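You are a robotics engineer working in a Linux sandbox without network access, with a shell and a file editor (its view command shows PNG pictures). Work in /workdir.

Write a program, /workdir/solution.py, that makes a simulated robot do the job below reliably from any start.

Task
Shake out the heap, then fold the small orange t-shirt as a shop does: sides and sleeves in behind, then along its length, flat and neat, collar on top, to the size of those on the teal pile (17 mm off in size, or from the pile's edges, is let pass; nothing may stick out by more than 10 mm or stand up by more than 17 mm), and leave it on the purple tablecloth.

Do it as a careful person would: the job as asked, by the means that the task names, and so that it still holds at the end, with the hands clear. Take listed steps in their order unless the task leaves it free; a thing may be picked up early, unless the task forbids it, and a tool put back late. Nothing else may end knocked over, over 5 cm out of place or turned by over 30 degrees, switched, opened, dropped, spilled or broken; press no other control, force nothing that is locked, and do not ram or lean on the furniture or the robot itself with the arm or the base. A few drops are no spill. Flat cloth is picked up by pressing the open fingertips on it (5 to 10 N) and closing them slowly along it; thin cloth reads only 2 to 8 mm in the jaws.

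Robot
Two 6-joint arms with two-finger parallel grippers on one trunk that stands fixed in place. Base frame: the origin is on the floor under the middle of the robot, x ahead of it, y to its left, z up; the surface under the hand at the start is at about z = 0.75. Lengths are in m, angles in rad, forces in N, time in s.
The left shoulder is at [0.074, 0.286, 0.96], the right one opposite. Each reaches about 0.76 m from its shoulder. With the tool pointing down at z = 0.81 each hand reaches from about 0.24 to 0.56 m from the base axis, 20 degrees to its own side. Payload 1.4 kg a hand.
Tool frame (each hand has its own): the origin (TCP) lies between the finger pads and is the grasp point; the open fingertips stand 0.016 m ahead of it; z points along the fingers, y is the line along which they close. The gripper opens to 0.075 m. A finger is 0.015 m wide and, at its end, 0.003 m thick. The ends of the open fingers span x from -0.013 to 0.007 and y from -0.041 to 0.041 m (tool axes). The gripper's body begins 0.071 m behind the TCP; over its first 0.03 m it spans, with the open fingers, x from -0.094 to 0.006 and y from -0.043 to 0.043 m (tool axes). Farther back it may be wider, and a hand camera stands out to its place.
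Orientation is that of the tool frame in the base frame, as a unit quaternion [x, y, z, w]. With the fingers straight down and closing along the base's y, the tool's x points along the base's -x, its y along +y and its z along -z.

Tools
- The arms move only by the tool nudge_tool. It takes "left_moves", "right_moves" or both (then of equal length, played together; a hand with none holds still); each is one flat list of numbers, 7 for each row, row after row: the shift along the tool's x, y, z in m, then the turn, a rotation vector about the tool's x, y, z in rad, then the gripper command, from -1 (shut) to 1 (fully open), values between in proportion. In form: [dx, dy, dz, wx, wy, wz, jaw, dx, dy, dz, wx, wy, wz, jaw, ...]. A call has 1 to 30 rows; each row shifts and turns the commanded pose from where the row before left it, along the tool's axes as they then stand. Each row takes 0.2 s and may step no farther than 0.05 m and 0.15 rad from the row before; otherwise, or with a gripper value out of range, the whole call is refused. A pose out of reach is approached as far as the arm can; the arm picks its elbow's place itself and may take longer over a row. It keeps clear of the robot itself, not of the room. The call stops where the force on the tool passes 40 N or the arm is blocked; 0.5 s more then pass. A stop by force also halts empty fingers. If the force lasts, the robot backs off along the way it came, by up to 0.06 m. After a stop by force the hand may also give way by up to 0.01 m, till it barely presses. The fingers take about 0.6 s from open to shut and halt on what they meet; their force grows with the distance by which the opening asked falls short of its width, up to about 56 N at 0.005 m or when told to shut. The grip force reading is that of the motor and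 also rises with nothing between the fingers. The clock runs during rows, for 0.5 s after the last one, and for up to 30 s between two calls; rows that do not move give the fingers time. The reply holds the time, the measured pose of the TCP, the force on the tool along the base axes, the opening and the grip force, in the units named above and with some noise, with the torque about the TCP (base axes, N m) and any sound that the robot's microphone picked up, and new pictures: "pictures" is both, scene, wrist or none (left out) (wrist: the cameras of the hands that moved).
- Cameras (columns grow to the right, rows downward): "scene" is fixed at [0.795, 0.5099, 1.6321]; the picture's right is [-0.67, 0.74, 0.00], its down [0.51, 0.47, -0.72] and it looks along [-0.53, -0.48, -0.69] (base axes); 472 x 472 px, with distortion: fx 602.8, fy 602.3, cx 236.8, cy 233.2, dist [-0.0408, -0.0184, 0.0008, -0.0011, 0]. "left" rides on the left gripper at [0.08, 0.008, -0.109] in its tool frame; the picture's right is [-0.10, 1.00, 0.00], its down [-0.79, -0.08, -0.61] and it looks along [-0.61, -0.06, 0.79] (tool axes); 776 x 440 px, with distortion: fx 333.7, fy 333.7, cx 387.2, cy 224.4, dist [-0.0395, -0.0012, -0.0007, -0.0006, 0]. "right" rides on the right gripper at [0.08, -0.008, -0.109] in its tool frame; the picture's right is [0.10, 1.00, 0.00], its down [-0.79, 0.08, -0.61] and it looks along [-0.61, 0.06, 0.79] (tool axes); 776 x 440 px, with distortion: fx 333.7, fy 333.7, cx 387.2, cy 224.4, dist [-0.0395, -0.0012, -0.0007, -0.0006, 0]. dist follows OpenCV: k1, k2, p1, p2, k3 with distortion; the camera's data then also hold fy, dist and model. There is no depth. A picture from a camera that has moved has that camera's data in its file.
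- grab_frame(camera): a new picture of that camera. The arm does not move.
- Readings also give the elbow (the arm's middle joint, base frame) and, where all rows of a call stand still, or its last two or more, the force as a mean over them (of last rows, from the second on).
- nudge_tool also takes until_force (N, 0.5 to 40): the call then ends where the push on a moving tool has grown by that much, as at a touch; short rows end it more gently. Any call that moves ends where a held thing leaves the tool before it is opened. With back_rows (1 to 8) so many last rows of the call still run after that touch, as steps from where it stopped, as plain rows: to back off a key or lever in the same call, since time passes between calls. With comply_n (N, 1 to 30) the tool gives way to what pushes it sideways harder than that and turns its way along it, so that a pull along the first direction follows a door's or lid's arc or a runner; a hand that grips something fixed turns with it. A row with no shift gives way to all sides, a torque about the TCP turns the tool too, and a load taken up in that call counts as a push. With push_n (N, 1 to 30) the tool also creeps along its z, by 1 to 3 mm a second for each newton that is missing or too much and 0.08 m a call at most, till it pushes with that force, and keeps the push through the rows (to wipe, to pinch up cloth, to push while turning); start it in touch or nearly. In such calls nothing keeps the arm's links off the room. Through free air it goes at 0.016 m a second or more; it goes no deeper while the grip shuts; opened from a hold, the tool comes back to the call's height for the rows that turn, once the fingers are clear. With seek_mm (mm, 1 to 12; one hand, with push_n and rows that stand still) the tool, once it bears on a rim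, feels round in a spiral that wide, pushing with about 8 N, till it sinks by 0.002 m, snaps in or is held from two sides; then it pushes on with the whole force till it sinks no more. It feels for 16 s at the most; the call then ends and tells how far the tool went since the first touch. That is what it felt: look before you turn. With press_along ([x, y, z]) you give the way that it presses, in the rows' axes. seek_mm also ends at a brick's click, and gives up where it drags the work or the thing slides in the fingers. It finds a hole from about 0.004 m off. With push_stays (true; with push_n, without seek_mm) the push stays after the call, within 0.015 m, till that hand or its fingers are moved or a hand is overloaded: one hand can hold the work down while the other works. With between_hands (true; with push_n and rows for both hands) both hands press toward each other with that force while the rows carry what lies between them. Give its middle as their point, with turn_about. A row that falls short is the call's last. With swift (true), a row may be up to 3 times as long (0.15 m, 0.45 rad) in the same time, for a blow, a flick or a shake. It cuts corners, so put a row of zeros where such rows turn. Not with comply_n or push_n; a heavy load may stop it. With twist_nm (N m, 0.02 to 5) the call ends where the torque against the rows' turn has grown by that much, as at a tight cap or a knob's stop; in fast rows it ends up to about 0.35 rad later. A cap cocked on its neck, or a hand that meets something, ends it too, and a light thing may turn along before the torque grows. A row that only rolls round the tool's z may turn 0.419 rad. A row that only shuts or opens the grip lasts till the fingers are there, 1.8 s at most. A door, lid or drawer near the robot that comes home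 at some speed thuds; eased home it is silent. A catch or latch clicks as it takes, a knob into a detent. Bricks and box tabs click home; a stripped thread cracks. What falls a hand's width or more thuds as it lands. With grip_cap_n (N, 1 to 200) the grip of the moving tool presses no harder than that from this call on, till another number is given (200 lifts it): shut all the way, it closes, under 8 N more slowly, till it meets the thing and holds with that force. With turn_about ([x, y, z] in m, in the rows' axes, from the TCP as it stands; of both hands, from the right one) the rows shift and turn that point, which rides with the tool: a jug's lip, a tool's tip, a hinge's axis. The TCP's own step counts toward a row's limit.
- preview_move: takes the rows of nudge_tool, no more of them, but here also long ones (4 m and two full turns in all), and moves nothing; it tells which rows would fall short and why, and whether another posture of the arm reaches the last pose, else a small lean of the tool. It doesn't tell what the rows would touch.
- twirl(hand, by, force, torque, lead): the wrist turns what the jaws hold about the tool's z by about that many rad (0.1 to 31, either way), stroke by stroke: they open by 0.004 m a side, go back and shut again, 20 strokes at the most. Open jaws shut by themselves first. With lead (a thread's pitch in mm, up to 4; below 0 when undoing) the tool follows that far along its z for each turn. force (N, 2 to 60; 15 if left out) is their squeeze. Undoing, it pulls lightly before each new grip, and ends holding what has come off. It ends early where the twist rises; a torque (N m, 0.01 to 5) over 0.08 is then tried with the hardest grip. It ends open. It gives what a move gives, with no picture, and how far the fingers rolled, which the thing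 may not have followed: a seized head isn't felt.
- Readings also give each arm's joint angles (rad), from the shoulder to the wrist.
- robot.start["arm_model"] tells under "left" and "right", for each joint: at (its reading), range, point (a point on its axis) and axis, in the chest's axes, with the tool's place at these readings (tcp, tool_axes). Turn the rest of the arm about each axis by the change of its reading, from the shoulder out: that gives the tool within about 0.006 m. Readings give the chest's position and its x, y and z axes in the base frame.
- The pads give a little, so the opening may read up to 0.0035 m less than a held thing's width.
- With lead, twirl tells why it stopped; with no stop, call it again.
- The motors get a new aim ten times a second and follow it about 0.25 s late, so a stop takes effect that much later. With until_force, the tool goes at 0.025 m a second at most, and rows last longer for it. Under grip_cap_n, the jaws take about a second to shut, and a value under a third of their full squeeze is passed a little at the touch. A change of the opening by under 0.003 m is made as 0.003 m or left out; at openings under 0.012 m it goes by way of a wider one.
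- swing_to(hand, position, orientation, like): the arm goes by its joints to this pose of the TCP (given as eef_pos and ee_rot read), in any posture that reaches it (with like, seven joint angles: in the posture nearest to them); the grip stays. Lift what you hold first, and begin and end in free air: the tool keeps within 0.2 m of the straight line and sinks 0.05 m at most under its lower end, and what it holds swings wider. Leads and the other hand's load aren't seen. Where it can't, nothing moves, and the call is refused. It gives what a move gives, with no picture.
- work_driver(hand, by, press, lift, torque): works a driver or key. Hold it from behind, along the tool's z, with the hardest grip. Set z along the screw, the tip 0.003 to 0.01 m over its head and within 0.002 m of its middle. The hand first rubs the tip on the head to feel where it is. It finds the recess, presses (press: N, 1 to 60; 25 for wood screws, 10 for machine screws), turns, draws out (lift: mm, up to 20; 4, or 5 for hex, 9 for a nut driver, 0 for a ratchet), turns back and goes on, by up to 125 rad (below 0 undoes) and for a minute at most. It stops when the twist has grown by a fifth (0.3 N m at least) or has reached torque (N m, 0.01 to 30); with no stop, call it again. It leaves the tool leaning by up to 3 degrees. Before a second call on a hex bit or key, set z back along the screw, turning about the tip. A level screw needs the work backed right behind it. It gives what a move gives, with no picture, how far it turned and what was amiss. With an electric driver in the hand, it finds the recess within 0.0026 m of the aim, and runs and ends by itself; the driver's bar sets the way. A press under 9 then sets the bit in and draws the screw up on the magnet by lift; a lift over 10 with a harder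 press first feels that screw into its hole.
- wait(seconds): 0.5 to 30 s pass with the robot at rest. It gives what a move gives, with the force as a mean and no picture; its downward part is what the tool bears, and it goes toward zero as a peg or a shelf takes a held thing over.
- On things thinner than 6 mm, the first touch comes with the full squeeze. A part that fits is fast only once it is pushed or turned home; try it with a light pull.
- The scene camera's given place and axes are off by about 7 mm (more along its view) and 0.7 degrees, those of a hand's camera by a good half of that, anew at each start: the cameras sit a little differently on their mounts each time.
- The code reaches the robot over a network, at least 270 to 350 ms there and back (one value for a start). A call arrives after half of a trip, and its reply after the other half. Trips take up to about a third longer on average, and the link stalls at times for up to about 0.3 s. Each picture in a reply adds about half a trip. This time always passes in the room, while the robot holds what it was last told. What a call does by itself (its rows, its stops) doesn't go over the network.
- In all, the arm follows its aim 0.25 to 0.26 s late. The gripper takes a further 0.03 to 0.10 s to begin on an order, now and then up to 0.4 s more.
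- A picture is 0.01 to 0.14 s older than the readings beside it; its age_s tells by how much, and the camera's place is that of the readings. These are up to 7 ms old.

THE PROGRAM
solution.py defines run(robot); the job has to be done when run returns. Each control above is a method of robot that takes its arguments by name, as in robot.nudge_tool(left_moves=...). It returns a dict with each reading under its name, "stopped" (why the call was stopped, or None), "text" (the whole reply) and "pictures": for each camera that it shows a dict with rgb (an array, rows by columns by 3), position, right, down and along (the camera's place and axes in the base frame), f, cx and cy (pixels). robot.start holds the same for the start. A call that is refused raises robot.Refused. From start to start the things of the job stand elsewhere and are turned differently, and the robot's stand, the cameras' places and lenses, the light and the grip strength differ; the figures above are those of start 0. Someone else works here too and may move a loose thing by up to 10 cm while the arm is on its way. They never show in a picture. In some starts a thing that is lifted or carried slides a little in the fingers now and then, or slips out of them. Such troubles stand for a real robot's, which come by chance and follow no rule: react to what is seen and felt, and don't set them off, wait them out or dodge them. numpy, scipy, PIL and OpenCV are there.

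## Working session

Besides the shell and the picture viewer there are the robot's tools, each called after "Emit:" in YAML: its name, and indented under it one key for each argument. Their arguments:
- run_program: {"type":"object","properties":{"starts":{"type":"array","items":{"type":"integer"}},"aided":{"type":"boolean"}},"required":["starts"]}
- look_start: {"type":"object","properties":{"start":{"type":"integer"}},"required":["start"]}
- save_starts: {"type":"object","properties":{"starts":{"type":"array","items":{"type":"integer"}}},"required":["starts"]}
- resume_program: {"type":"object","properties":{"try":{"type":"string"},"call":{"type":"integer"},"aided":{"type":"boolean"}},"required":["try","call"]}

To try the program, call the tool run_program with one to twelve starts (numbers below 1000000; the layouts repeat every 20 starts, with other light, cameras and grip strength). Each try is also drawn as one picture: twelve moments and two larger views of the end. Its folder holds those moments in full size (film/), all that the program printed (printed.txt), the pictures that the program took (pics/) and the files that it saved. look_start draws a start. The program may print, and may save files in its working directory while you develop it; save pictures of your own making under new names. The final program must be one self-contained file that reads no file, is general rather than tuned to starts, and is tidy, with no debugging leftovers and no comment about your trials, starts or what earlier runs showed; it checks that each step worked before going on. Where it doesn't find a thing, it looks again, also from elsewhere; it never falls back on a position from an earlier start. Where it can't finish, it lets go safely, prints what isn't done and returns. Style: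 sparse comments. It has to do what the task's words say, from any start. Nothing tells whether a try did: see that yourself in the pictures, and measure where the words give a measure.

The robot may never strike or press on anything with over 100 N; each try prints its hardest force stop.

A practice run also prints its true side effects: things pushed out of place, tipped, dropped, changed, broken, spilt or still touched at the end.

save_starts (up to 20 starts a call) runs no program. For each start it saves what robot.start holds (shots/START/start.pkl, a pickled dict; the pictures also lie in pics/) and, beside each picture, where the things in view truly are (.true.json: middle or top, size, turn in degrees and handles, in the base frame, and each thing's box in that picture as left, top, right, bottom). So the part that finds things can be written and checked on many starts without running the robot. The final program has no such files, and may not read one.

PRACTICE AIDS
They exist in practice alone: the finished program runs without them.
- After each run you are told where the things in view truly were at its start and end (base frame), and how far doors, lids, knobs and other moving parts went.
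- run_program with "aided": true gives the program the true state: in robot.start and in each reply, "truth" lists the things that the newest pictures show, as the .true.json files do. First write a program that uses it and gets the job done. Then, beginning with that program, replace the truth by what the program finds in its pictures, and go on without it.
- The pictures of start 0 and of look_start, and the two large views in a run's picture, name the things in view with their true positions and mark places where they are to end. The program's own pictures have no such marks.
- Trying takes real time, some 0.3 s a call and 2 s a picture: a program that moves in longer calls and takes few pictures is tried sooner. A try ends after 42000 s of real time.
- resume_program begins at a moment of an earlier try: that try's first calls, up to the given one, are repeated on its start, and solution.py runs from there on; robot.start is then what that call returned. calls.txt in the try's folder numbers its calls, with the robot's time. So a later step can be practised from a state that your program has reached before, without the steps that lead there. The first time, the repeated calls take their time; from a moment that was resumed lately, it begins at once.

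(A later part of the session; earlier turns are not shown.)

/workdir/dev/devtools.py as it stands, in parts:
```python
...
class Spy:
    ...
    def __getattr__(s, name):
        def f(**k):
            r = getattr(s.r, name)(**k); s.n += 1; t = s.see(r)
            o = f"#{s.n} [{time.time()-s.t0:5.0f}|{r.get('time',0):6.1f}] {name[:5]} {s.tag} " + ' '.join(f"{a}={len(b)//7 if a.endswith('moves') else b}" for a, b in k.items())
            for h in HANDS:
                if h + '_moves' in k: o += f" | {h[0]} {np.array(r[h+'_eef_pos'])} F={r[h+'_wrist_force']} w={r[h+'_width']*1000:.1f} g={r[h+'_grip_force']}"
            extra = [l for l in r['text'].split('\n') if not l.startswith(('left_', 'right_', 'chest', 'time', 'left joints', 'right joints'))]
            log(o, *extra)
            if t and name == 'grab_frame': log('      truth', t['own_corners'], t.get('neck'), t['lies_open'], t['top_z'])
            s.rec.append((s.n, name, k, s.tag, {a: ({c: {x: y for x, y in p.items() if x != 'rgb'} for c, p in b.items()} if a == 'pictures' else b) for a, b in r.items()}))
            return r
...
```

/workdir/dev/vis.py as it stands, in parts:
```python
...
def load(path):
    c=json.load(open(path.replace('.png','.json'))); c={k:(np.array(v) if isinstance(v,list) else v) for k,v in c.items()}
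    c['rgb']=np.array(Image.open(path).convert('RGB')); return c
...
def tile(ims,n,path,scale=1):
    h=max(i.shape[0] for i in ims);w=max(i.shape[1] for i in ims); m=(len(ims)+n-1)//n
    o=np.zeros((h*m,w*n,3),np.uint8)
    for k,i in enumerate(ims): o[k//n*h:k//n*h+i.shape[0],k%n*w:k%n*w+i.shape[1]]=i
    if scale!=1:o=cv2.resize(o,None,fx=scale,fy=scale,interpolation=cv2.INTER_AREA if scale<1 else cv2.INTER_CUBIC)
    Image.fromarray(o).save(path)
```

Emit:
run_program:
  starts: [0,1,2,3,4,5,6,7,8,9,10,11]
  aided: true

```text
start 0: the program ran to its end; ended at 0 s after 1 calls; force stops 0; side effects: none; picture: runs/005_start0/film.png
truly, at the start (base frame, m): purple tablecloth top [0.48, -0.14, 0.75], turned -90.0 degrees; small orange t-shirt middle [0.365, 0.132, 0.784], its own corners (two of the hem, then the upper outer ends) [[0.435, 0.139, 0.752], [0.377, 0.129, 0.751], [0.331, 0.229, 0.751], [0.417, 0.056, 0.751]], the middle of its top edge [0.277, 0.154, 0.752], 20% lying open
truly, at the end (base frame, m): purple tablecloth top [0.48, -0.14, 0.75], turned -90.0 degrees; small orange t-shirt middle [0.365, 0.132, 0.784], its own corners (two of the hem, then the upper outer ends) [[0.435, 0.139, 0.752], [0.377, 0.129, 0.751], [0.331, 0.229, 0.751], [0.417, 0.056, 0.751]], the middle of its top edge [0.277, 0.154, 0.752], 20% lying open

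start 1: the program ran to its end; ended at 32 s after 10 calls; force stops 1, the hardest at 65 N; side effects: tee child is still touched; picture: runs/005_start1/film.png
truly, at the start (base frame, m): purple tablecloth top [0.48, -0.14, 0.75], turned -90.0 degrees; small orange t-shirt middle [0.365, 0.132, 0.784], its own corners (two of the hem, then the upper outer ends) [[0.435, 0.139, 0.752], [0.377, 0.129, 0.751], [0.331, 0.229, 0.751], [0.417, 0.056, 0.751]], the middle of its top edge [0.277, 0.154, 0.752], 20% lying open; folded teal t-shirt middle [0.711, 0.139, 0.781], turned -102.0 degrees; folded teal t-shirt middle [0.707, 0.128, 0.76], turned -104.0 degrees
truly, at the end (base frame, m): purple tablecloth top [0.48, -0.14, 0.75], turned -90.0 degrees; small orange t-shirt middle [0.435, -0.088, 0.778], its own corners (two of the hem, then the upper outer ends) [[0.436, -0.093, 0.757], [0.458, -0.121, 0.784], [0.373, -0.008, 0.751], [0.469, -0.088, 0.751]], the middle of its top edge [0.371, -0.198, 0.759], 18% lying open; folded teal t-shirt middle [0.707, 0.128, 0.76], turned -104.0 degrees; folded teal t-shirt middle [0.711, 0.139, 0.781], turned -102.0 degrees

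start 2: the program ran to its end; ended at 0 s after 1 calls; force stops 0; side effects: none; picture: runs/005_start2/film.png
truly, at the start (base frame, m): purple tablecloth top [0.48, -0.14, 0.75], turned -90.0 degrees; small orange t-shirt middle [0.365, 0.132, 0.784], its own corners (two of the hem, then the upper outer ends) [[0.435, 0.139, 0.752], [0.377, 0.129, 0.751], [0.331, 0.229, 0.751], [0.417, 0.056, 0.751]], the middle of its top edge [0.277, 0.154, 0.752], 20% lying open; folded teal t-shirt middle [0.711, 0.134, 0.781], turned -94.0 degrees; folded teal t-shirt middle [0.709, 0.122, 0.76], turned -96.0 degrees
truly, at the end (base frame, m): purple tablecloth top [0.48, -0.14, 0.75], turned -90.0 degrees; small orange t-shirt middle [0.365, 0.132, 0.784], its own corners (two of the hem, then the upper outer ends) [[0.435, 0.139, 0.752], [0.377, 0.129, 0.751], [0.331, 0.229, 0.751], [0.417, 0.056, 0.751]], the middle of its top edge [0.277, 0.154, 0.752], 20% lying open; folded teal t-shirt middle [0.711, 0.134, 0.781], turned -94.0 degrees; folded teal t-shirt middle [0.709, 0.122, 0.76], turned -96.0 degrees

start 3: the program ran to its end; ended at 107 s after 38 calls; force stops 0; side effects: none; picture: runs/005_start3/film.png
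truly, at the start (base frame, m): purple tablecloth top [0.48, -0.14, 0.75], turned -90.0 degrees; small orange t-shirt middle [0.365, 0.132, 0.784], its own corners (two of the hem, then the upper outer ends) [[0.435, 0.139, 0.752], [0.377, 0.129, 0.751], [0.331, 0.229, 0.751], [0.417, 0.056, 0.751]], the middle of its top edge [0.277, 0.154, 0.752], 20% lying open; folded teal t-shirt middle [0.702, 0.141, 0.781], turned -97.0 degrees; folded teal t-shirt middle [0.7, 0.127, 0.76], turned -99.0 degrees
truly, at the end (base frame, m): purple tablecloth top [0.48, -0.14, 0.75], turned -90.0 degrees; small orange t-shirt middle [0.379, -0.114, 0.767], its own corners (two of the hem, then the upper outer ends) [[0.341, -0.135, 0.755], [0.464, -0.344, 0.753], [0.358, -0.212, 0.752], [0.474, 0.102, 0.762]], the middle of its top edge [0.32, -0.001, 0.752], 41% lying open

start 4: the program ran to its end; ended at 114 s after 38 calls; force stops 0; side effects: none; picture: runs/005_start4/film.png
truly, at the start (base frame, m): purple tablecloth top [0.48, -0.14, 0.75], turned -90.0 degrees; small orange t-shirt middle [0.375, 0.148, 0.784], its own corners (two of the hem, then the upper outer ends) [[0.305, 0.14, 0.752], [0.363, 0.151, 0.751], [0.409, 0.051, 0.751], [0.323, 0.224, 0.751]], the middle of its top edge [0.463, 0.126, 0.752], 19% lying open; folded teal t-shirt middle [0.686, 0.072, 0.781], turned -62.0 degrees; folded teal t-shirt middle [0.688, 0.06, 0.76], turned -64.0 degrees
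truly, at the end (base frame, m): purple tablecloth top [0.48, -0.14, 0.75], turned -90.0 degrees; small orange t-shirt middle [0.412, -0.152, 0.774], its own corners (two of the hem, then the upper outer ends) [[0.316, -0.232, 0.754], [0.296, -0.135, 0.752], [0.485, -0.015, 0.764], [0.448, -0.243, 0.764]], the middle of its top edge [0.335, -0.097, 0.763], 27% lying open

start 5: the program ran to its end; ended at 0 s after 1 calls; force stops 0; side effects: none; picture: runs/005_start5/film.png
truly, at the start (base frame, m): purple tablecloth top [0.48, -0.14, 0.75], turned -90.0 degrees; small orange t-shirt middle [0.365, 0.132, 0.784], its own corners (two of the hem, then the upper outer ends) [[0.435, 0.139, 0.752], [0.377, 0.129, 0.751], [0.331, 0.229, 0.751], [0.417, 0.056, 0.751]], the middle of its top edge [0.277, 0.154, 0.752], 20% lying open; folded teal t-shirt middle [0.661, 0.133, 0.781], turned -110.0 degrees; folded teal t-shirt middle [0.656, 0.129, 0.76], turned -113.0 degrees
truly, at the end (base frame, m): purple tablecloth top [0.48, -0.14, 0.75], turned -90.0 degrees; small orange t-shirt middle [0.365, 0.132, 0.784], its own corners (two of the hem, then the upper outer ends) [[0.435, 0.139, 0.752], [0.377, 0.129, 0.751], [0.331, 0.229, 0.751], [0.417, 0.056, 0.751]], the middle of its top edge [0.277, 0.154, 0.752], 20% lying open; folded teal t-shirt middle [0.661, 0.133, 0.781], turned -110.0 degrees; folded teal t-shirt middle [0.656, 0.129, 0.76], turned -113.0 degrees

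start 6: the program ran to its end; ended at 108 s after 38 calls; force stops 0; side effects: none; picture: runs/005_start6/film.png
truly, at the start (base frame, m): purple tablecloth top [0.48, -0.14, 0.75], turned -90.0 degrees; small orange t-shirt middle [0.375, 0.148, 0.784], its own corners (two of the hem, then the upper outer ends) [[0.305, 0.14, 0.752], [0.363, 0.151, 0.751], [0.409, 0.051, 0.751], [0.323, 0.224, 0.751]], the middle of its top edge [0.463, 0.126, 0.752], 19% lying open; folded teal t-shirt middle [0.664, 0.122, 0.781], turned -77.0 degrees; folded teal t-shirt middle [0.666, 0.12, 0.76], turned -79.0 degrees
truly, at the end (base frame, m): purple tablecloth top [0.48, -0.14, 0.75], turned -90.0 degrees; small orange t-shirt middle [0.38, -0.124, 0.76], its own corners (two of the hem, then the upper outer ends) [[0.271, -0.162, 0.771], [0.473, -0.362, 0.761], [0.384, -0.224, 0.751], [0.478, 0.116, 0.758]], the middle of its top edge [0.268, -0.005, 0.757], 49% lying open

start 7: the program ran to its end; ended at 27 s after 10 calls; force stops 1, the hardest at 50 N; side effects: tee child is still touched; picture: runs/005_start7/film.png
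truly, at the start (base frame, m): purple tablecloth top [0.48, -0.14, 0.75], turned -90.0 degrees; small orange t-shirt middle [0.365, 0.132, 0.784], its own corners (two of the hem, then the upper outer ends) [[0.435, 0.139, 0.752], [0.377, 0.129, 0.751], [0.331, 0.229, 0.751], [0.417, 0.056, 0.751]], the middle of its top edge [0.277, 0.154, 0.752], 20% lying open; folded teal t-shirt middle [0.683, 0.124, 0.781], turned -74.0 degrees; folded teal t-shirt middle [0.685, 0.122, 0.76], turned -77.0 degrees
truly, at the end (base frame, m): purple tablecloth top [0.48, -0.14, 0.75], turned -90.0 degrees; small orange t-shirt middle [0.428, -0.078, 0.775], its own corners (two of the hem, then the upper outer ends) [[0.443, -0.132, 0.755], [0.441, -0.108, 0.777], [0.394, -0.026, 0.751], [0.445, -0.171, 0.751]], the middle of its top edge [0.358, -0.012, 0.757], 18% lying open; folded teal t-shirt middle [0.685, 0.122, 0.76], turned -77.0 degrees; folded teal t-shirt middle [0.683, 0.124, 0.781], turned -74.0 degrees

start 8: the program ran to its end; ended at 0 s after 1 calls; force stops 0; side effects: none; picture: runs/005_start8/film.png
truly, at the start (base frame, m): purple tablecloth top [0.48, -0.14, 0.75], turned -90.0 degrees; small orange t-shirt middle [0.375, 0.148, 0.784], its own corners (two of the hem, then the upper outer ends) [[0.305, 0.14, 0.752], [0.363, 0.151, 0.751], [0.409, 0.051, 0.751], [0.323, 0.224, 0.751]], the middle of its top edge [0.463, 0.126, 0.752], 19% lying open
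truly, at the end (base frame, m): purple tablecloth top [0.48, -0.14, 0.75], turned -90.0 degrees; small orange t-shirt middle [0.375, 0.148, 0.784], its own corners (two of the hem, then the upper outer ends) [[0.305, 0.14, 0.752], [0.363, 0.151, 0.751], [0.409, 0.051, 0.751], [0.323, 0.224, 0.751]], the middle of its top edge [0.463, 0.126, 0.752], 19% lying open

start 9: the program ran to its end; ended at 104 s after 38 calls; force stops 0; side effects: none; picture: runs/005_start9/film.png
truly, at the start (base frame, m): purple tablecloth top [0.48, -0.14, 0.75], turned -90.0 degrees; small orange t-shirt middle [0.365, 0.132, 0.784], its own corners (two of the hem, then the upper outer ends) [[0.435, 0.139, 0.752], [0.377, 0.129, 0.751], [0.331, 0.229, 0.751], [0.417, 0.056, 0.751]], the middle of its top edge [0.277, 0.154, 0.752], 20% lying open; folded teal t-shirt middle [0.658, 0.125, 0.781], turned -64.0 degrees; folded teal t-shirt middle [0.661, 0.115, 0.76], turned -66.0 degrees
truly, at the end (base frame, m): purple tablecloth top [0.48, -0.14, 0.75], turned -90.0 degrees; small orange t-shirt middle [0.436, -0.09, 0.763], its own corners (two of the hem, then the upper outer ends) [[0.483, 0.087, 0.756], [0.313, -0.072, 0.752], [0.47, -0.364, 0.763], [0.404, 0.093, 0.751]], the middle of its top edge [0.36, -0.155, 0.752], 37% lying open

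start 10: the program ran to its end; ended at 114 s after 38 calls; force stops 0; side effects: none; picture: runs/005_start10/film.png
truly, at the start (base frame, m): purple tablecloth top [0.48, -0.14, 0.75], turned -90.0 degrees; small orange t-shirt middle [0.375, 0.148, 0.784], its own corners (two of the hem, then the upper outer ends) [[0.305, 0.14, 0.752], [0.363, 0.151, 0.751], [0.409, 0.051, 0.751], [0.323, 0.224, 0.751]], the middle of its top edge [0.463, 0.126, 0.752], 19% lying open; folded teal t-shirt middle [0.661, 0.094, 0.781], turned -106.0 degrees; folded teal t-shirt middle [0.657, 0.086, 0.76], turned -109.0 degrees
truly, at the end (base frame, m): purple tablecloth top [0.48, -0.14, 0.75], turned -90.0 degrees; small orange t-shirt middle [0.448, -0.065, 0.765], its own corners (two of the hem, then the upper outer ends) [[0.464, -0.352, 0.756], [0.324, -0.135, 0.752], [0.47, 0.084, 0.772], [0.432, -0.004, 0.789]], the middle of its top edge [0.457, 0.1, 0.781], 34% lying open

start 11: the program ran to its end; ended at 51 s after 17 calls; force stops 0; side effects: tee child is still touched; picture: runs/005_start11/film.png
truly, at the start (base frame, m): purple tablecloth top [0.48, -0.14, 0.75], turned -90.0 degrees; small orange t-shirt middle [0.375, 0.148, 0.784], its own corners (two of the hem, then the upper outer ends) [[0.305, 0.14, 0.752], [0.363, 0.151, 0.751], [0.409, 0.051, 0.751], [0.323, 0.224, 0.751]], the middle of its top edge [0.463, 0.126, 0.752], 19% lying open; folded teal t-shirt middle [0.669, 0.161, 0.781], turned -76.0 degrees; folded teal t-shirt middle [0.671, 0.159, 0.76], turned -79.0 degrees
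truly, at the end (base frame, m): purple tablecloth top [0.48, -0.14, 0.75], turned -90.0 degrees; small orange t-shirt middle [0.447, 0.026, 1.034], its own corners (two of the hem, then the upper outer ends) [[0.446, -0.018, 1.029], [0.464, 0.012, 1.03], [0.507, 0.092, 0.892], [0.371, -0.163, 1.091]], the middle of its top edge [0.453, -0.018, 0.921], 18% lying open; folded teal t-shirt middle [0.669, 0.161, 0.781], turned -76.0 degrees; folded teal t-shirt middle [0.671, 0.159, 0.76], turned -79.0 degrees
```

```bash
cd /workdir/runs; cut -c1-260 005_start1/log.txt; head -5 005_start0/log.txt | cut -c1-400; tail -qn1 005*/log.txt | cut -c1-200
```

```text
/workdir/runs/005_start1 1
#1 [    3|   4.0] nudge  right_moves=16 | r [ 0.355 -0.227  1.383] F=[0.1, 1.5, -1.5] w=0.0 g=42.6
#2 [    4|   6.8] nudge  left_moves=10 | l [0.334 0.214 0.881] F=[1.8, -1.1, 0.5] w=49.9 g=0.0
#3 [   13|   8.5] nudge  left_moves=4 pictures=wrist | l [0.334 0.213 0.772] F=[-1.4, -0.6, 2.4] w=49.9 g=0.3
#4 [  164|  17.1] nudge  left_moves=12 push_n=6 pictures=wrist | l [0.329 0.213 0.767] F=[-0.7, 0.3, 7.8] w=7.7 g=26.8
#5 [  196|  18.7] nudge  left_moves=3 pictures=wrist | l [0.339 0.215 0.826] F=[-0.5, -0.8, -2.6] w=7.4 g=24.5
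#6 [  229|  20.6] nudge hang1 right_moves=4 | r [ 0.351 -0.379  1.384] F=[-0.3, 0.2, 0.7] w=0.0 g=42.1
#7 [  301|  25.0] nudge hang1 left_moves=18 | l [ 0.356 -0.06   1.358] F=[1.5, -0.9, 1.4] w=6.7 g=20.3
#8 [  344|  27.6] nudge hang1 left_moves=6 swift=True | l [ 0.353 -0.058  1.364] F=[-0.9, 1.5, -3.6] w=6.7 g=20.8
#9 [  349|   0.0] grab_ hang1 camera=scene taken
      truth [[0.388, -0.047, 1.309], [0.396, -0.075, 1.397], [0.353, -0.076, 1.355], [0.42, -0.042, 1.24]] [0.326, -0.165, 1.327] 0.14 1.487
L 0.1200000000000001
#10 [  411|  32.0] nudge hang1 left_moves=22 | l [ 0.381 -0.012  0.771] F=[-2.3, 1.3, 1.2] w=6.7 g=20.5 stops so far: 1, the hardest at 65 N stopped in row 16 (left hand): the force on the tool passed its limit at 65 N (the readings are from after the stop); t
Traceback (most recent call last):
  File "solution.py", line 283, in run
    rig.move({'left':[radial(rig,'left',p) for p in [(0.38,-0.1,min(1.33,0.76+L)),(0.38,0.05,0.75+L-0.18),(0.38,0.24,max(0.9,0.75+L-0.33))]]})
    ~~~~~~~~^^^^^^^^^^^^^^^^^^^^^^^^^^^^^^^^^^^^^^^^^^^^^^^^^^^^^^^^^^^^^^^^^^^^^^^^^^^^^^^^^^^^^^^^^^^^^^^^^^^^^^^^^^^^^^^^^^^^^^^^^^^^^^^^^^
  File "solution.py", line 191, in move
    raise Setback("a move was cut short: " + (self.state["stopped"] or "out of reach"))
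<run_path>.Setback: a move was cut short: stopped in row 16 (left hand): the force on the tool passed its limit at 65 N (the readings are from after the stop); the commanded pose is now the measured one

/workdir/runs/005_start0 0
Traceback (most recent call last):
  File "solution.py", line 261, in run
    log(robot.preview_move(left_moves=[0,0,0.01,0,0,0,1])['text'])
        ~~~~~~~~~~~~~~~~~~^^^^^^^^^^^^^^^^^^^^^^^^^^^^^^^


      truth [[0.464, -0.352, 0.756], [0.324, -0.135, 0.752], [0.47, 0.084, 0.772], [0.432, -0.004, 0.789]] [0.457, 0.1, 0.781] 0.34 0.796


      truth [[0.341, -0.135, 0.755], [0.464, -0.344, 0.753], [0.358, -0.212, 0.752], [0.474, 0.102, 0.762]] [0.32, -0.001, 0.752] 0.41 0.812
      truth [[0.316, -0.232, 0.754], [0.296, -0.135, 0.752], [0.485, -0.015, 0.764], [0.448, -0.243, 0.764]] [0.335, -0.097, 0.763] 0.27 0.829

      truth [[0.271, -0.162, 0.771], [0.473, -0.362, 0.761], [0.384, -0.224, 0.751], [0.478, 0.116, 0.758]] [0.268, -0.005, 0.757] 0.49 0.787


      truth [[0.483, 0.087, 0.756], [0.313, -0.072, 0.752], [0.47, -0.364, 0.763], [0.404, 0.093, 0.751]] [0.36, -0.155, 0.752] 0.37 0.805
```

```bash
cd /workdir/runs; tail -3 005_start0/log.txt; cut -c1-230 005_start6/log.txt; tail -4 005_start6/calls.txt; ls 005_start6/pics | grep png | tr '\n' ' '; grep '^#17' 005_start11/log.txt; for s in 3 4 9 10; do echo $s; grep -e ^L -e take 005_start$s/log.txt | tr '\n' ' '; done; cd ../dev; python3 -c "
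from vis import *
import glob
ims=[]
for s in [3,4,6,9,10]:
    fs=sorted(glob.glob(f'../runs/005_start{s}/pics/*.png'))[-3:]
    ims+=[load(f)['rgb'] for f in fs[:2]]
tile(ims,2,'../pics/a.png')
"
```

```text
                                                     ~^^^^^^^^^^^^^^
KeyError: 'left_eef_pos'

/workdir/runs/005_start6 6
#1 [    3|   4.1] nudge  right_moves=17 | r [ 0.356 -0.228  1.383] F=[0.3, 0.5, -1.9] w=0.0 g=40.9
#2 [    4|   6.4] nudge  left_moves=7 | l [0.331 0.211 0.879] F=[1.5, -0.6, 1.5] w=50.0 g=0.1
#3 [   15|   8.0] nudge  left_moves=4 pictures=wrist | l [0.332 0.213 0.774] F=[-0.1, -0.6, 4.3] w=50.0 g=0.0
#4 [  171|  16.8] nudge  left_moves=12 push_n=6 pictures=wrist | l [0.328 0.213 0.772] F=[-1.3, 0.1, 8.4] w=7.0 g=23.9
#5 [  196|  18.3] nudge  left_moves=3 pictures=wrist | l [0.334 0.213 0.826] F=[-0.4, -0.4, -1.9] w=6.7 g=22.7
#6 [  221|  20.1] nudge hang1 right_moves=4 | r [ 0.353 -0.377  1.384] F=[-0.3, -1.2, 3.7] w=0.0 g=41.1
#7 [  276|  24.2] nudge hang1 left_moves=16 | l [ 0.355 -0.059  1.356] F=[-2.1, 2.2, -4.4] w=6.7 g=21.2
#8 [  307|  26.7] nudge hang1 left_moves=6 swift=True | l [ 0.357 -0.059  1.363] F=[-1.8, 0.9, -3.7] w=6.7 g=22.0
#9 [  310|   0.0] grab_ hang1 camera=scene taken
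      truth [[0.389, -0.079, 1.113], [0.32, -0.112, 0.998], [0.413, -0.106, 1.043], [0.384, -0.075, 1.337]] [0.387, -0.047, 1.242] 0.12 1.39
L 0.3620000000000001
#10 [  362|  31.2] nudge hang1 left_moves=16 | l [0.381 0.236 0.902] F=[3.7, -1.5, -0.1] w=6.3 g=20.9
#11 [  381|  32.8] nudge hang1 right_moves=4 | r [ 0.355 -0.228  1.388] F=[-1.2, -0.2, -1.5] w=0.0 g=40.5
#12 [  386|   0.0] grab_ hang1 camera=right taken
      truth [[0.368, 0.029, 0.752], [0.341, -0.099, 0.752], [0.437, -0.066, 0.759], [0.367, 0.251, 0.856]] [0.393, 0.145, 0.754] 0.32 0.902
take 1
#13 [  463|  39.3] nudge hang1 right_moves=26 | r [ 0.342 -0.082  0.881] F=[0.5, 0.2, -0.3] w=49.6 g=0.0
#14 [  480|  40.9] nudge hang1 right_moves=4 pictures=wrist | r [ 0.342 -0.082  0.773] F=[-0.3, -0.1, 1.4] w=49.6 g=0.1
#15 [  527|  45.5] nudge hang1 right_moves=12 push_n=6 pictures=wrist | r [ 0.348 -0.083  0.768] F=[-0.1, 0.1, 8.1] w=3.0 g=53.2
#16 [  541|  47.0] nudge hang1 right_moves=3 pictures=wrist | r [ 0.341 -0.081  0.826] F=[-0.8, 0.2, -1.1] w=3.0 g=52.9
#17 [  565|  50.0] nudge hang1 left_moves=9 right_moves=9 | l [0.38  0.147 1.052] F=[-3.3, 1.4, -1.9] w=6.3 g=21.3 | r [ 0.379 -0.201  1.102] F=[-2.8, -0.6, -3.0] w=3.0 g=53.5
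#18 [  574|  51.4] nudge hang1 left_moves=1 | l [0.38  0.148 1.053] F=[-1.9, 0.5, -2.8] w=74.7 g=0.1
#19 [  596|  56.4] nudge hang1 left_moves=21 | l [0.359 0.36  1.385] F=[0.2, 1.2, 0.3] w=74.7 g=0.2
#20 [  612|  59.6] nudge hang2 right_moves=11 | r [0.362 0.039 1.354] F=[-1.1, -0.7, -2.7] w=3.0 g=52.9
#21 [  626|  62.1] nudge hang2 right_moves=6 swift=True | r [0.372 0.036 1.347] F=[-2.1, -0.8, -3.1] w=3.0 g=53.4
#22 [  628|   0.0] grab_ hang2 camera=scene taken
      truth [[0.369, 0.02, 1.081], [0.383, 0.049, 1.319], [0.38, -0.01, 1.014], [0.393, 0.144, 0.874]] [0.392, 0.039, 0.939] 0.14 1.353
L 0.4860000000000001
#23 [  654|  66.7] nudge hang2 right_moves=16 | r [ 0.377 -0.321  0.899] F=[-2.7, 1.0, -0.4] w=3.0 g=53.2
#24 [  665|  68.7] nudge hang2 left_moves=6 | l [0.327 0.153 1.386] F=[0.1, 0.5, -1.4] w=0.0 g=36.6
#25 [  667|   0.0] grab_ hang2 camera=left taken
      truth [[0.356, -0.15, 0.752], [0.369, -0.317, 0.883], [0.393, -0.086, 0.751], [0.383, 0.131, 0.758]] [0.407, 0.023, 0.754] 0.41 0.9
take 3
#26 [  704|  75.2] nudge hang2 left_moves=26 | l [0.383 0.11  0.883] F=[-0.7, 0.1, 0.4] w=50.3 g=0.0
#27 [  714|  76.8] nudge hang2 left_moves=4 pictures=wrist | l [0.381 0.109 0.773] F=[0.4, 0.0, 1.3] w=50.3 g=0.1
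#28 [  777|  86.0] nudge hang2 left_moves=12 push_n=6 pictures=wrist | l [0.393 0.109 0.768] F=[0.8, -0.4, 8.3] w=4.8 g=11.0
#29 [  789|  87.5] nudge hang2 left_moves=3 pictures=wrist | l [0.375 0.113 0.825] F=[-2.6, 1.1, -0.6] w=4.4 g=8.1
#30 [  812|  91.3] nudge spread left_moves=13 right_moves=13 | l [0.381 0.093 1.101] F=[1.6, -0.8, 0.5] w=4.4 g=7.3 | r [ 0.38  -0.353  1.098] F=[-2.2, 1.6, -3.4] w=3.0 g=52.9
#31 [  826|  93.4] nudge spread left_moves=6 right_moves=6 swift=True pictures=both | l [0.382 0.097 1.102] F=[-2.9, 1.2, -3.3] w=4.4 g=8.2 | r [ 0.379 -0.351  1.095] F=[-1.8, 1.6, -3.2] w=3.0 g=52.8
#32 [  848|  97.4] nudge spread left_moves=13 right_moves=13 | l [0.468 0.094 0.79 ] F=[-3.7, 1.1, 0.4] w=4.4 g=8.1 | r [ 0.47  -0.354  0.79 ] F=[-3.6, -0.7, 0.4] w=3.0 g=53.3
#33 [  855|  98.6] nudge spread left_moves=1 right_moves=1 | l [0.468 0.093 0.79 ] F=[-3.1, 1.6, 0.6] w=49.2 g=0.0 | r [ 0.469 -0.353  0.79 ] F=[-2.4, -0.2, 0.4] w=48.5 g=0.1
#34 [  858| 100.2] nudge spread left_moves=3 right_moves=3 | l [0.472 0.137 0.896] F=[-0.4, -0.1, -1.2] w=49.2 g=0.1 | r [ 0.467 -0.39   0.899] F=[-0.8, -0.3, -2.1] w=48.5 g=0.1
#35 [  861| 106.6] nudge spread left_moves=28 right_moves=28 | l [0.328 0.158 1.385] F=[0.0, -0.6, -3.7] w=0.0 g=38.5 | r [ 0.356 -0.23   1.384] F=[-1.6, 0.2, -3.6] w=0.0 g=41.2
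#36 [  862|   0.0] grab_ spread camera=left taken
      truth [[0.271, -0.162, 0.771], [0.473, -0.362, 0.761], [0.384, -0.224, 0.751], [0.478, 0.116, 0.758]] [0.268, -0.005, 0.757] 0.49 0.787
#37 [  863|   0.0] grab_ spread camera=right taken
      truth [[0.271, -0.162, 0.771], [0.473, -0.362, 0.761], [0.384, -0.224, 0.751], [0.478, 0.116, 0.758]] [0.268, -0.005, 0.757] 0.49 0.787
#38 [  864|   0.0] grab_ spread camera=scene taken
      truth [[0.271, -0.162, 0.771], [0.473, -0.362, 0.761], [0.384, -0.224, 0.751], [0.478, 0.116, 0.758]] [0.268, -0.005, 0.757] 0.49 0.787
35 106.6 s nudge_tool
36 106.9 s grab_frame
37 107.4 s grab_frame
38 107.8 s grab_frame
000_left.png 000_right.png 000_scene.png 004_left.png 005_left.png 007_left.png 012_scene.png 016_right.png 019_right.png 020_right.png 022_right.png 031_scene.png 035_left.png 038_left.png 039_left.png 041_left.png 044_left.png 044_right.png 044_scene.png 051_left.png 052_right.png 053_scene.png #17 [  598|  50.9] nudge hang1 left_moves=10 right_moves=10 | l [0.396 0.105 1.059] F=[-2.7, -12.4, 0.3] w=4.8 g=59.9 | r [ 0.382 -0.162  1.108] F=[-4.2, 13.5, -5.6] w=2.9 g=59.5
3
#9 [  297|   0.0] grab_ hang1 camera=scene taken L 0.3860000000000001 #12 [  376|   0.0] grab_ hang1 camera=right taken take 1 #22 [  663|   0.0] grab_ hang2 camera=scene taken L 0.4610000000000001 #25 [  698|   0.0] grab_ hang2 camera=left taken take 3 #36 [  865|   0.0] grab_ spread camera=left taken #37 [  865|   0.0] grab_ spread camera=right taken #38 [  866|   0.0] grab_ spread camera=scene taken 4
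#9 [  188|   0.0] grab_ hang1 camera=scene taken L 0.4880000000000001 #12 [  238|   0.0] grab_ hang1 camera=right taken take 3 #22 [  621|   0.0] grab_ hang2 camera=scene taken L 0.2240000000000002 #25 [  695|   0.0] grab_ hang2 camera=left taken take 2 #36 [ 1001|   0.0] grab_ spread camera=left taken #37 [ 1002|   0.0] grab_ spread camera=right taken #38 [ 1003|   0.0] grab_ spread camera=scene taken 9
#9 [  250|   0.0] grab_ hang1 camera=scene taken L 0.3520000000000001 #12 [  334|   0.0] grab_ hang1 camera=right taken take 2 #22 [  633|   0.0] grab_ hang2 camera=scene taken L 0.44900000000000007 #25 [  679|   0.0] grab_ hang2 camera=left taken take 0 #36 [  928|   0.0] grab_ spread camera=left taken #37 [  929|   0.0] grab_ spread camera=right taken #38 [  930|   0.0] grab_ spread camera=scene taken 10
#9 [  260|   0.0] grab_ hang1 camera=scene taken L 0.43100000000000005 #12 [  331|   0.0] grab_ hang1 camera=right taken take 0 #22 [  669|   0.0] grab_ hang2 camera=scene taken L 0.45100000000000007 #25 [  707|   0.0] grab_ hang2 camera=left taken take 2 #36 [  935|   0.0] grab_ spread camera=left taken #37 [  936|   0.0] grab_ spread camera=right taken #38 [  937|   0.0] grab_ spread camera=scene taken 
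```

View /workdir/pics/a.png

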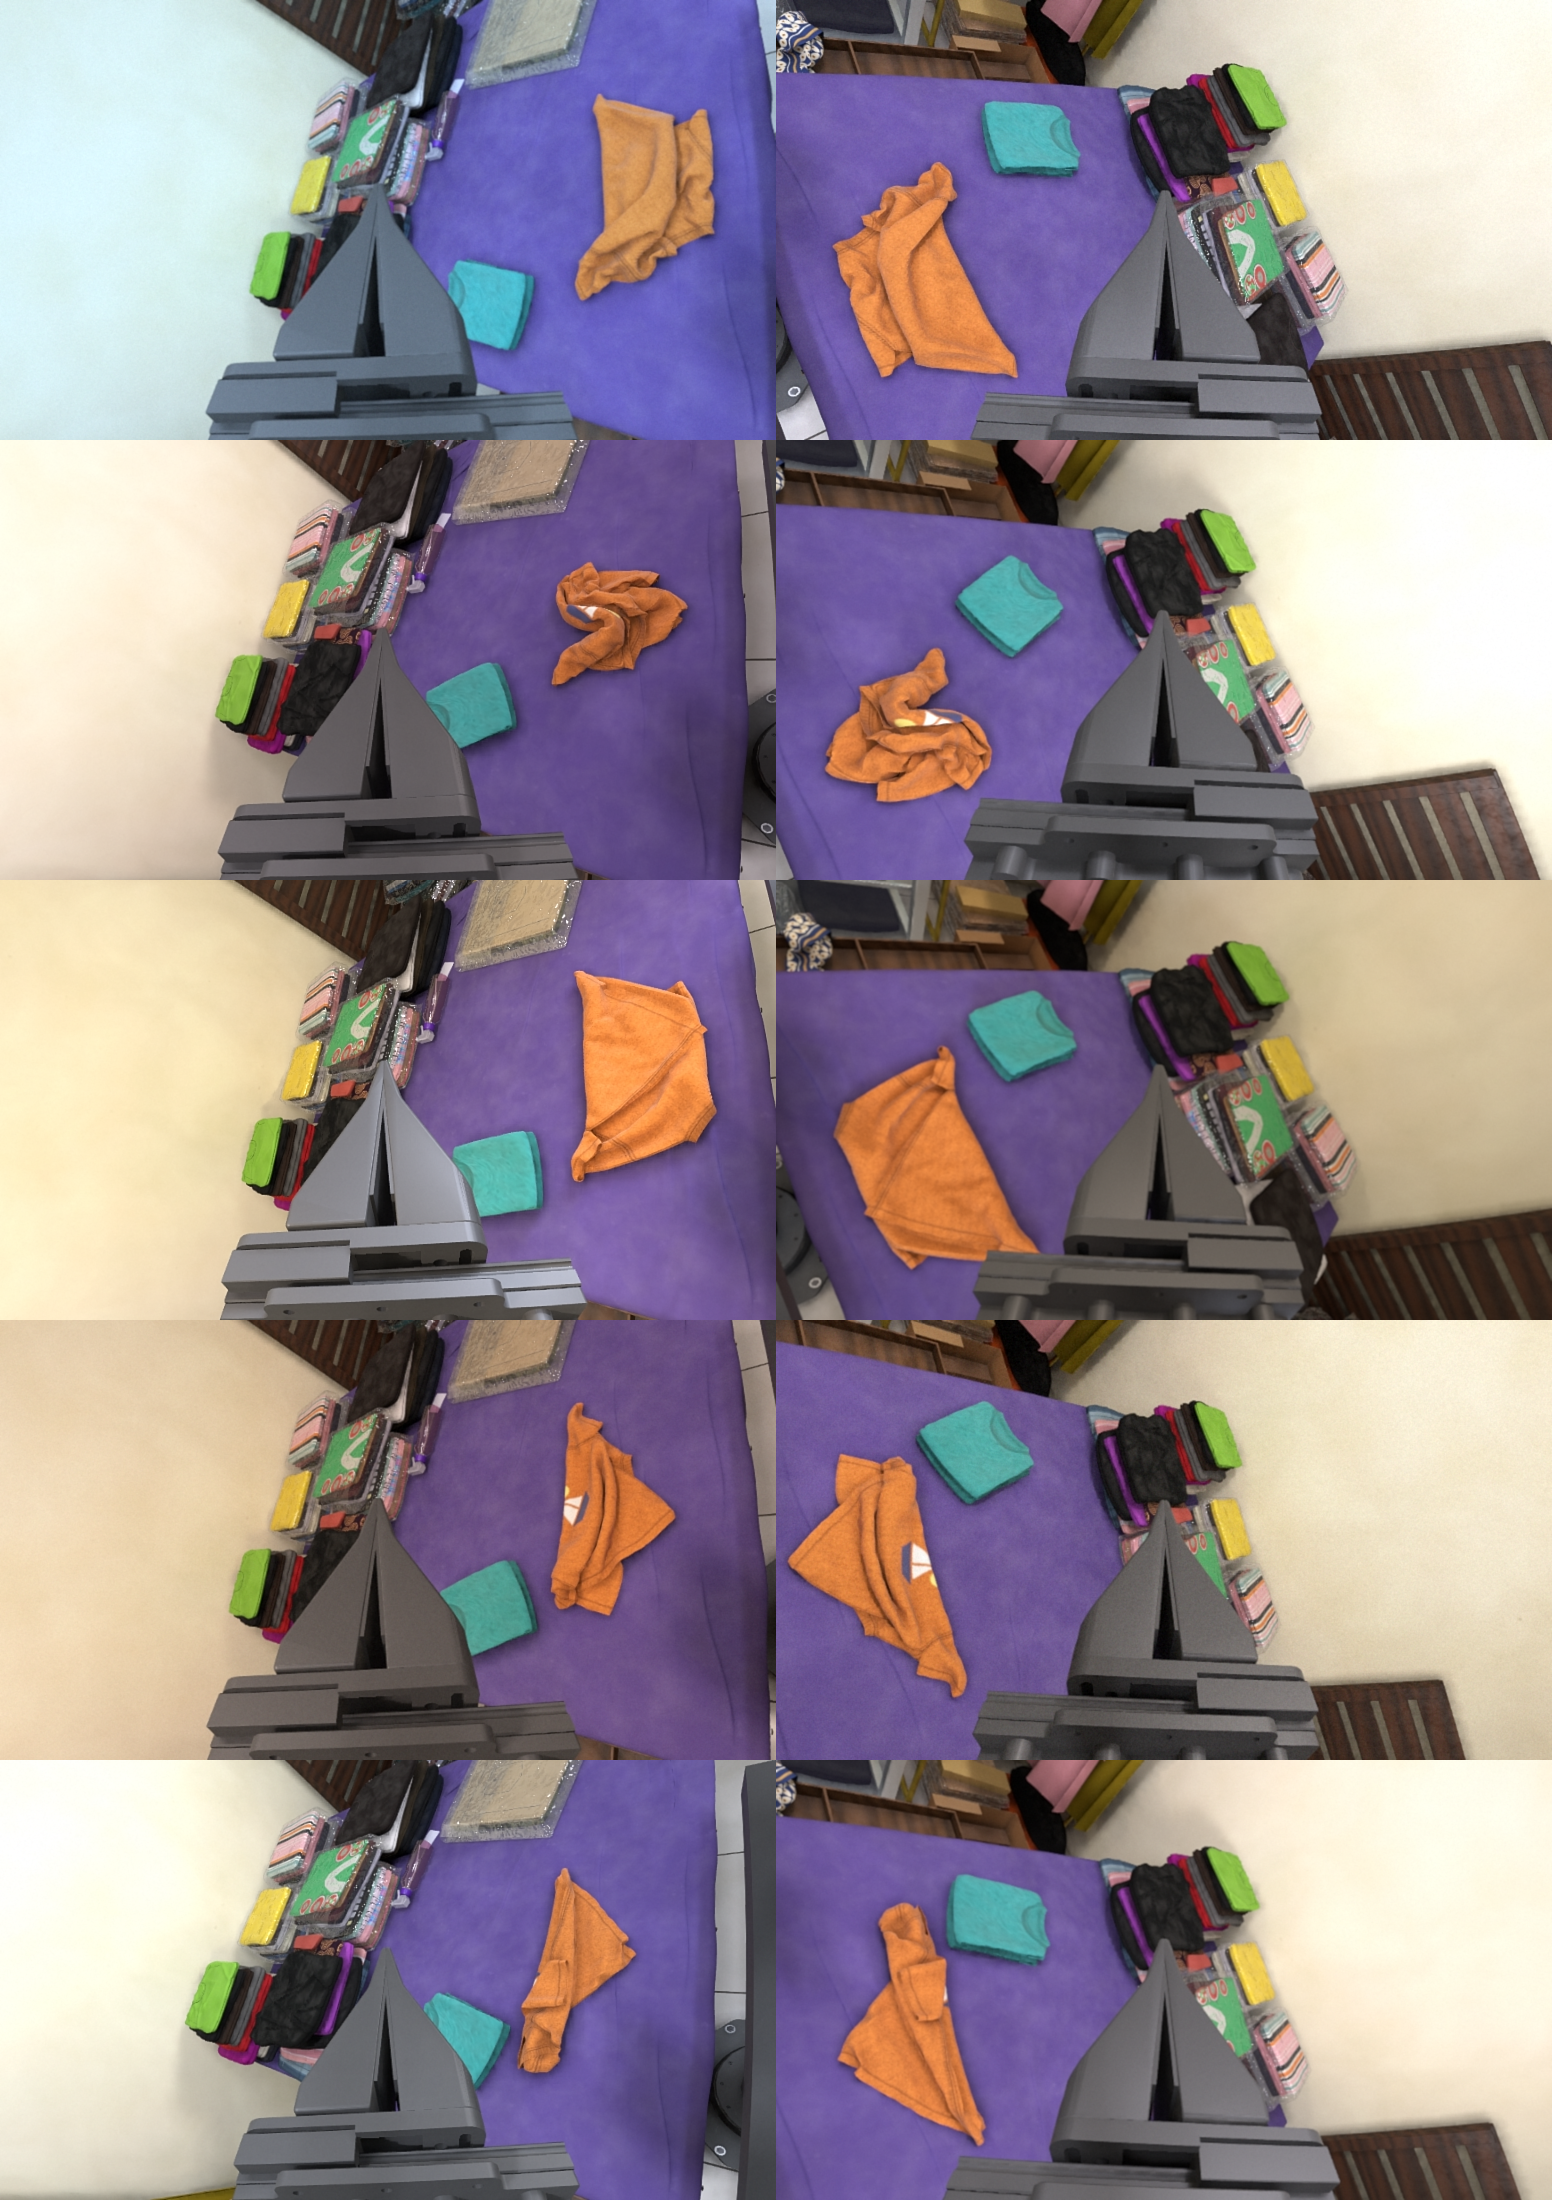

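View /workdir/runs/005_start6/film.png

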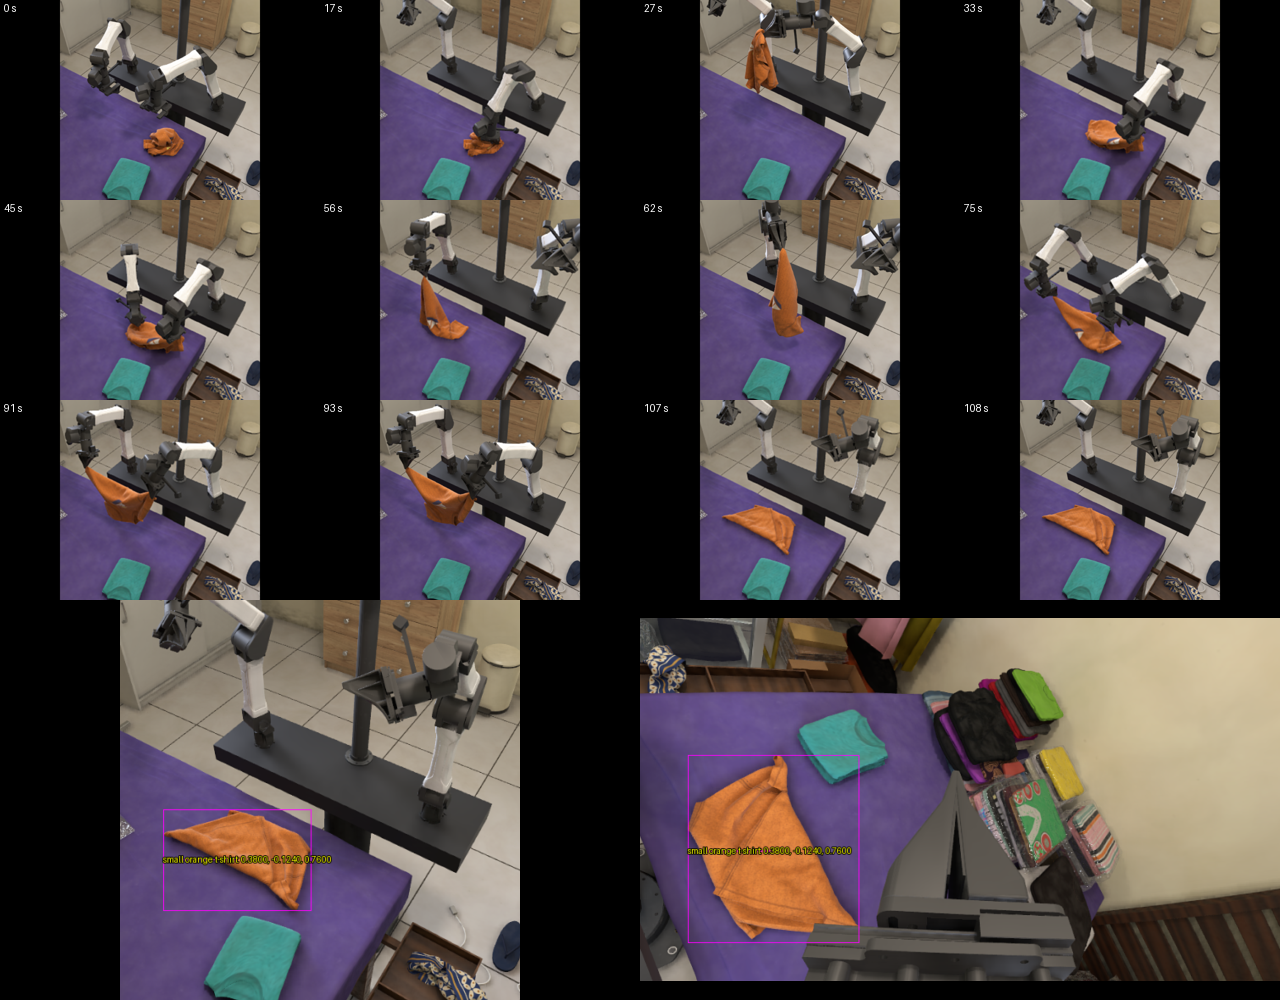

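```bash
cd /workdir/dev && sed -i "s/if h + '_moves' in k: o/if h + '_moves' in k and h + '_eef_pos' in r: o/" devtools.py && cat m_kin.py m_rig.py devtools.py e1.py > ../solution.py
```

```text
(no output)
```

Emit:
run_program:
  starts: [0,2,5,8]
  aided: true

```text
start 0: the program ran to its end; ended at 99 s after 45 calls; force stops 0; side effects: none; picture: runs/006_start0/film.png
truly, at the start (base frame, m): purple tablecloth top [0.48, -0.14, 0.75], turned -90.0 degrees; small orange t-shirt middle [0.365, 0.132, 0.784], its own corners (two of the hem, then the upper outer ends) [[0.435, 0.139, 0.752], [0.377, 0.129, 0.751], [0.331, 0.229, 0.751], [0.417, 0.056, 0.751]], the middle of its top edge [0.277, 0.154, 0.752], 20% lying open
truly, at the end (base frame, m): purple tablecloth top [0.48, -0.14, 0.75], turned -90.0 degrees; small orange t-shirt middle [0.365, 0.132, 0.784], its own corners (two of the hem, then the upper outer ends) [[0.435, 0.139, 0.752], [0.377, 0.129, 0.751], [0.331, 0.229, 0.751], [0.417, 0.056, 0.751]], the middle of its top edge [0.277, 0.154, 0.752], 20% lying open; folded teal t-shirt middle [0.713, 0.12, 0.781], turned -107.0 degrees; folded teal t-shirt middle [0.709, 0.113, 0.76], turned -110.0 degrees

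start 2: the program ran to its end; ended at 92 s after 45 calls; force stops 0; side effects: none; picture: runs/006_start2/film.png
truly, at the start (base frame, m): purple tablecloth top [0.48, -0.14, 0.75], turned -90.0 degrees; small orange t-shirt middle [0.365, 0.132, 0.784], its own corners (two of the hem, then the upper outer ends) [[0.435, 0.139, 0.752], [0.377, 0.129, 0.751], [0.331, 0.229, 0.751], [0.417, 0.056, 0.751]], the middle of its top edge [0.277, 0.154, 0.752], 20% lying open; folded teal t-shirt middle [0.711, 0.134, 0.781], turned -94.0 degrees; folded teal t-shirt middle [0.709, 0.122, 0.76], turned -96.0 degrees
truly, at the end (base frame, m): purple tablecloth top [0.48, -0.14, 0.75], turned -90.0 degrees; small orange t-shirt middle [0.365, 0.132, 0.784], its own corners (two of the hem, then the upper outer ends) [[0.435, 0.139, 0.752], [0.377, 0.129, 0.751], [0.331, 0.229, 0.751], [0.417, 0.056, 0.751]], the middle of its top edge [0.277, 0.154, 0.752], 20% lying open; bagged beige trousers middle [0.652, -0.673, 0.779], turned -103.0 degrees; folded teal t-shirt middle [0.711, 0.134, 0.781], turned -94.0 degrees; folded teal t-shirt middle [0.709, 0.122, 0.76], turned -96.0 degrees; folded sarong middle [0.653, -0.674, 0.759], turned -103.0 degrees; open laundry bag middle [0.665, -0.677, 0.771]

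start 5: the program ran to its end; ended at 96 s after 45 calls; force stops 0; side effects: none; picture: runs/006_start5/film.png
truly, at the start (base frame, m): purple tablecloth top [0.48, -0.14, 0.75], turned -90.0 degrees; small orange t-shirt middle [0.365, 0.132, 0.784], its own corners (two of the hem, then the upper outer ends) [[0.435, 0.139, 0.752], [0.377, 0.129, 0.751], [0.331, 0.229, 0.751], [0.417, 0.056, 0.751]], the middle of its top edge [0.277, 0.154, 0.752], 20% lying open; folded teal t-shirt middle [0.661, 0.133, 0.781], turned -110.0 degrees; folded teal t-shirt middle [0.656, 0.129, 0.76], turned -113.0 degrees
truly, at the end (base frame, m): purple tablecloth top [0.48, -0.14, 0.75], turned -90.0 degrees; small orange t-shirt middle [0.365, 0.132, 0.784], its own corners (two of the hem, then the upper outer ends) [[0.435, 0.139, 0.752], [0.377, 0.129, 0.751], [0.331, 0.229, 0.751], [0.417, 0.056, 0.751]], the middle of its top edge [0.277, 0.154, 0.752], 20% lying open; folded teal t-shirt middle [0.661, 0.133, 0.781], turned -110.0 degrees; folded teal t-shirt middle [0.656, 0.129, 0.76], turned -113.0 degrees

start 8: the program ran to its end; ended at 97 s after 45 calls; force stops 0; side effects: none; picture: runs/006_start8/film.png
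truly, at the start (base frame, m): purple tablecloth top [0.48, -0.14, 0.75], turned -90.0 degrees; small orange t-shirt middle [0.375, 0.148, 0.784], its own corners (two of the hem, then the upper outer ends) [[0.305, 0.14, 0.752], [0.363, 0.151, 0.751], [0.409, 0.051, 0.751], [0.323, 0.224, 0.751]], the middle of its top edge [0.463, 0.126, 0.752], 19% lying open
truly, at the end (base frame, m): purple tablecloth top [0.48, -0.14, 0.75], turned -90.0 degrees; small orange t-shirt middle [0.375, 0.148, 0.784], its own corners (two of the hem, then the upper outer ends) [[0.305, 0.14, 0.752], [0.363, 0.151, 0.751], [0.409, 0.051, 0.751], [0.323, 0.224, 0.751]], the middle of its top edge [0.463, 0.126, 0.752], 19% lying open; folded teal t-shirt middle [0.711, 0.143, 0.781], turned -82.0 degrees; folded teal t-shirt middle [0.713, 0.14, 0.76], turned -84.0 degrees; bagged beige trousers middle [0.652, -0.673, 0.779], turned -103.0 degrees; folded sarong middle [0.653, -0.674, 0.759], turned -103.0 degrees; open laundry bag middle [0.665, -0.677, 0.771]
```

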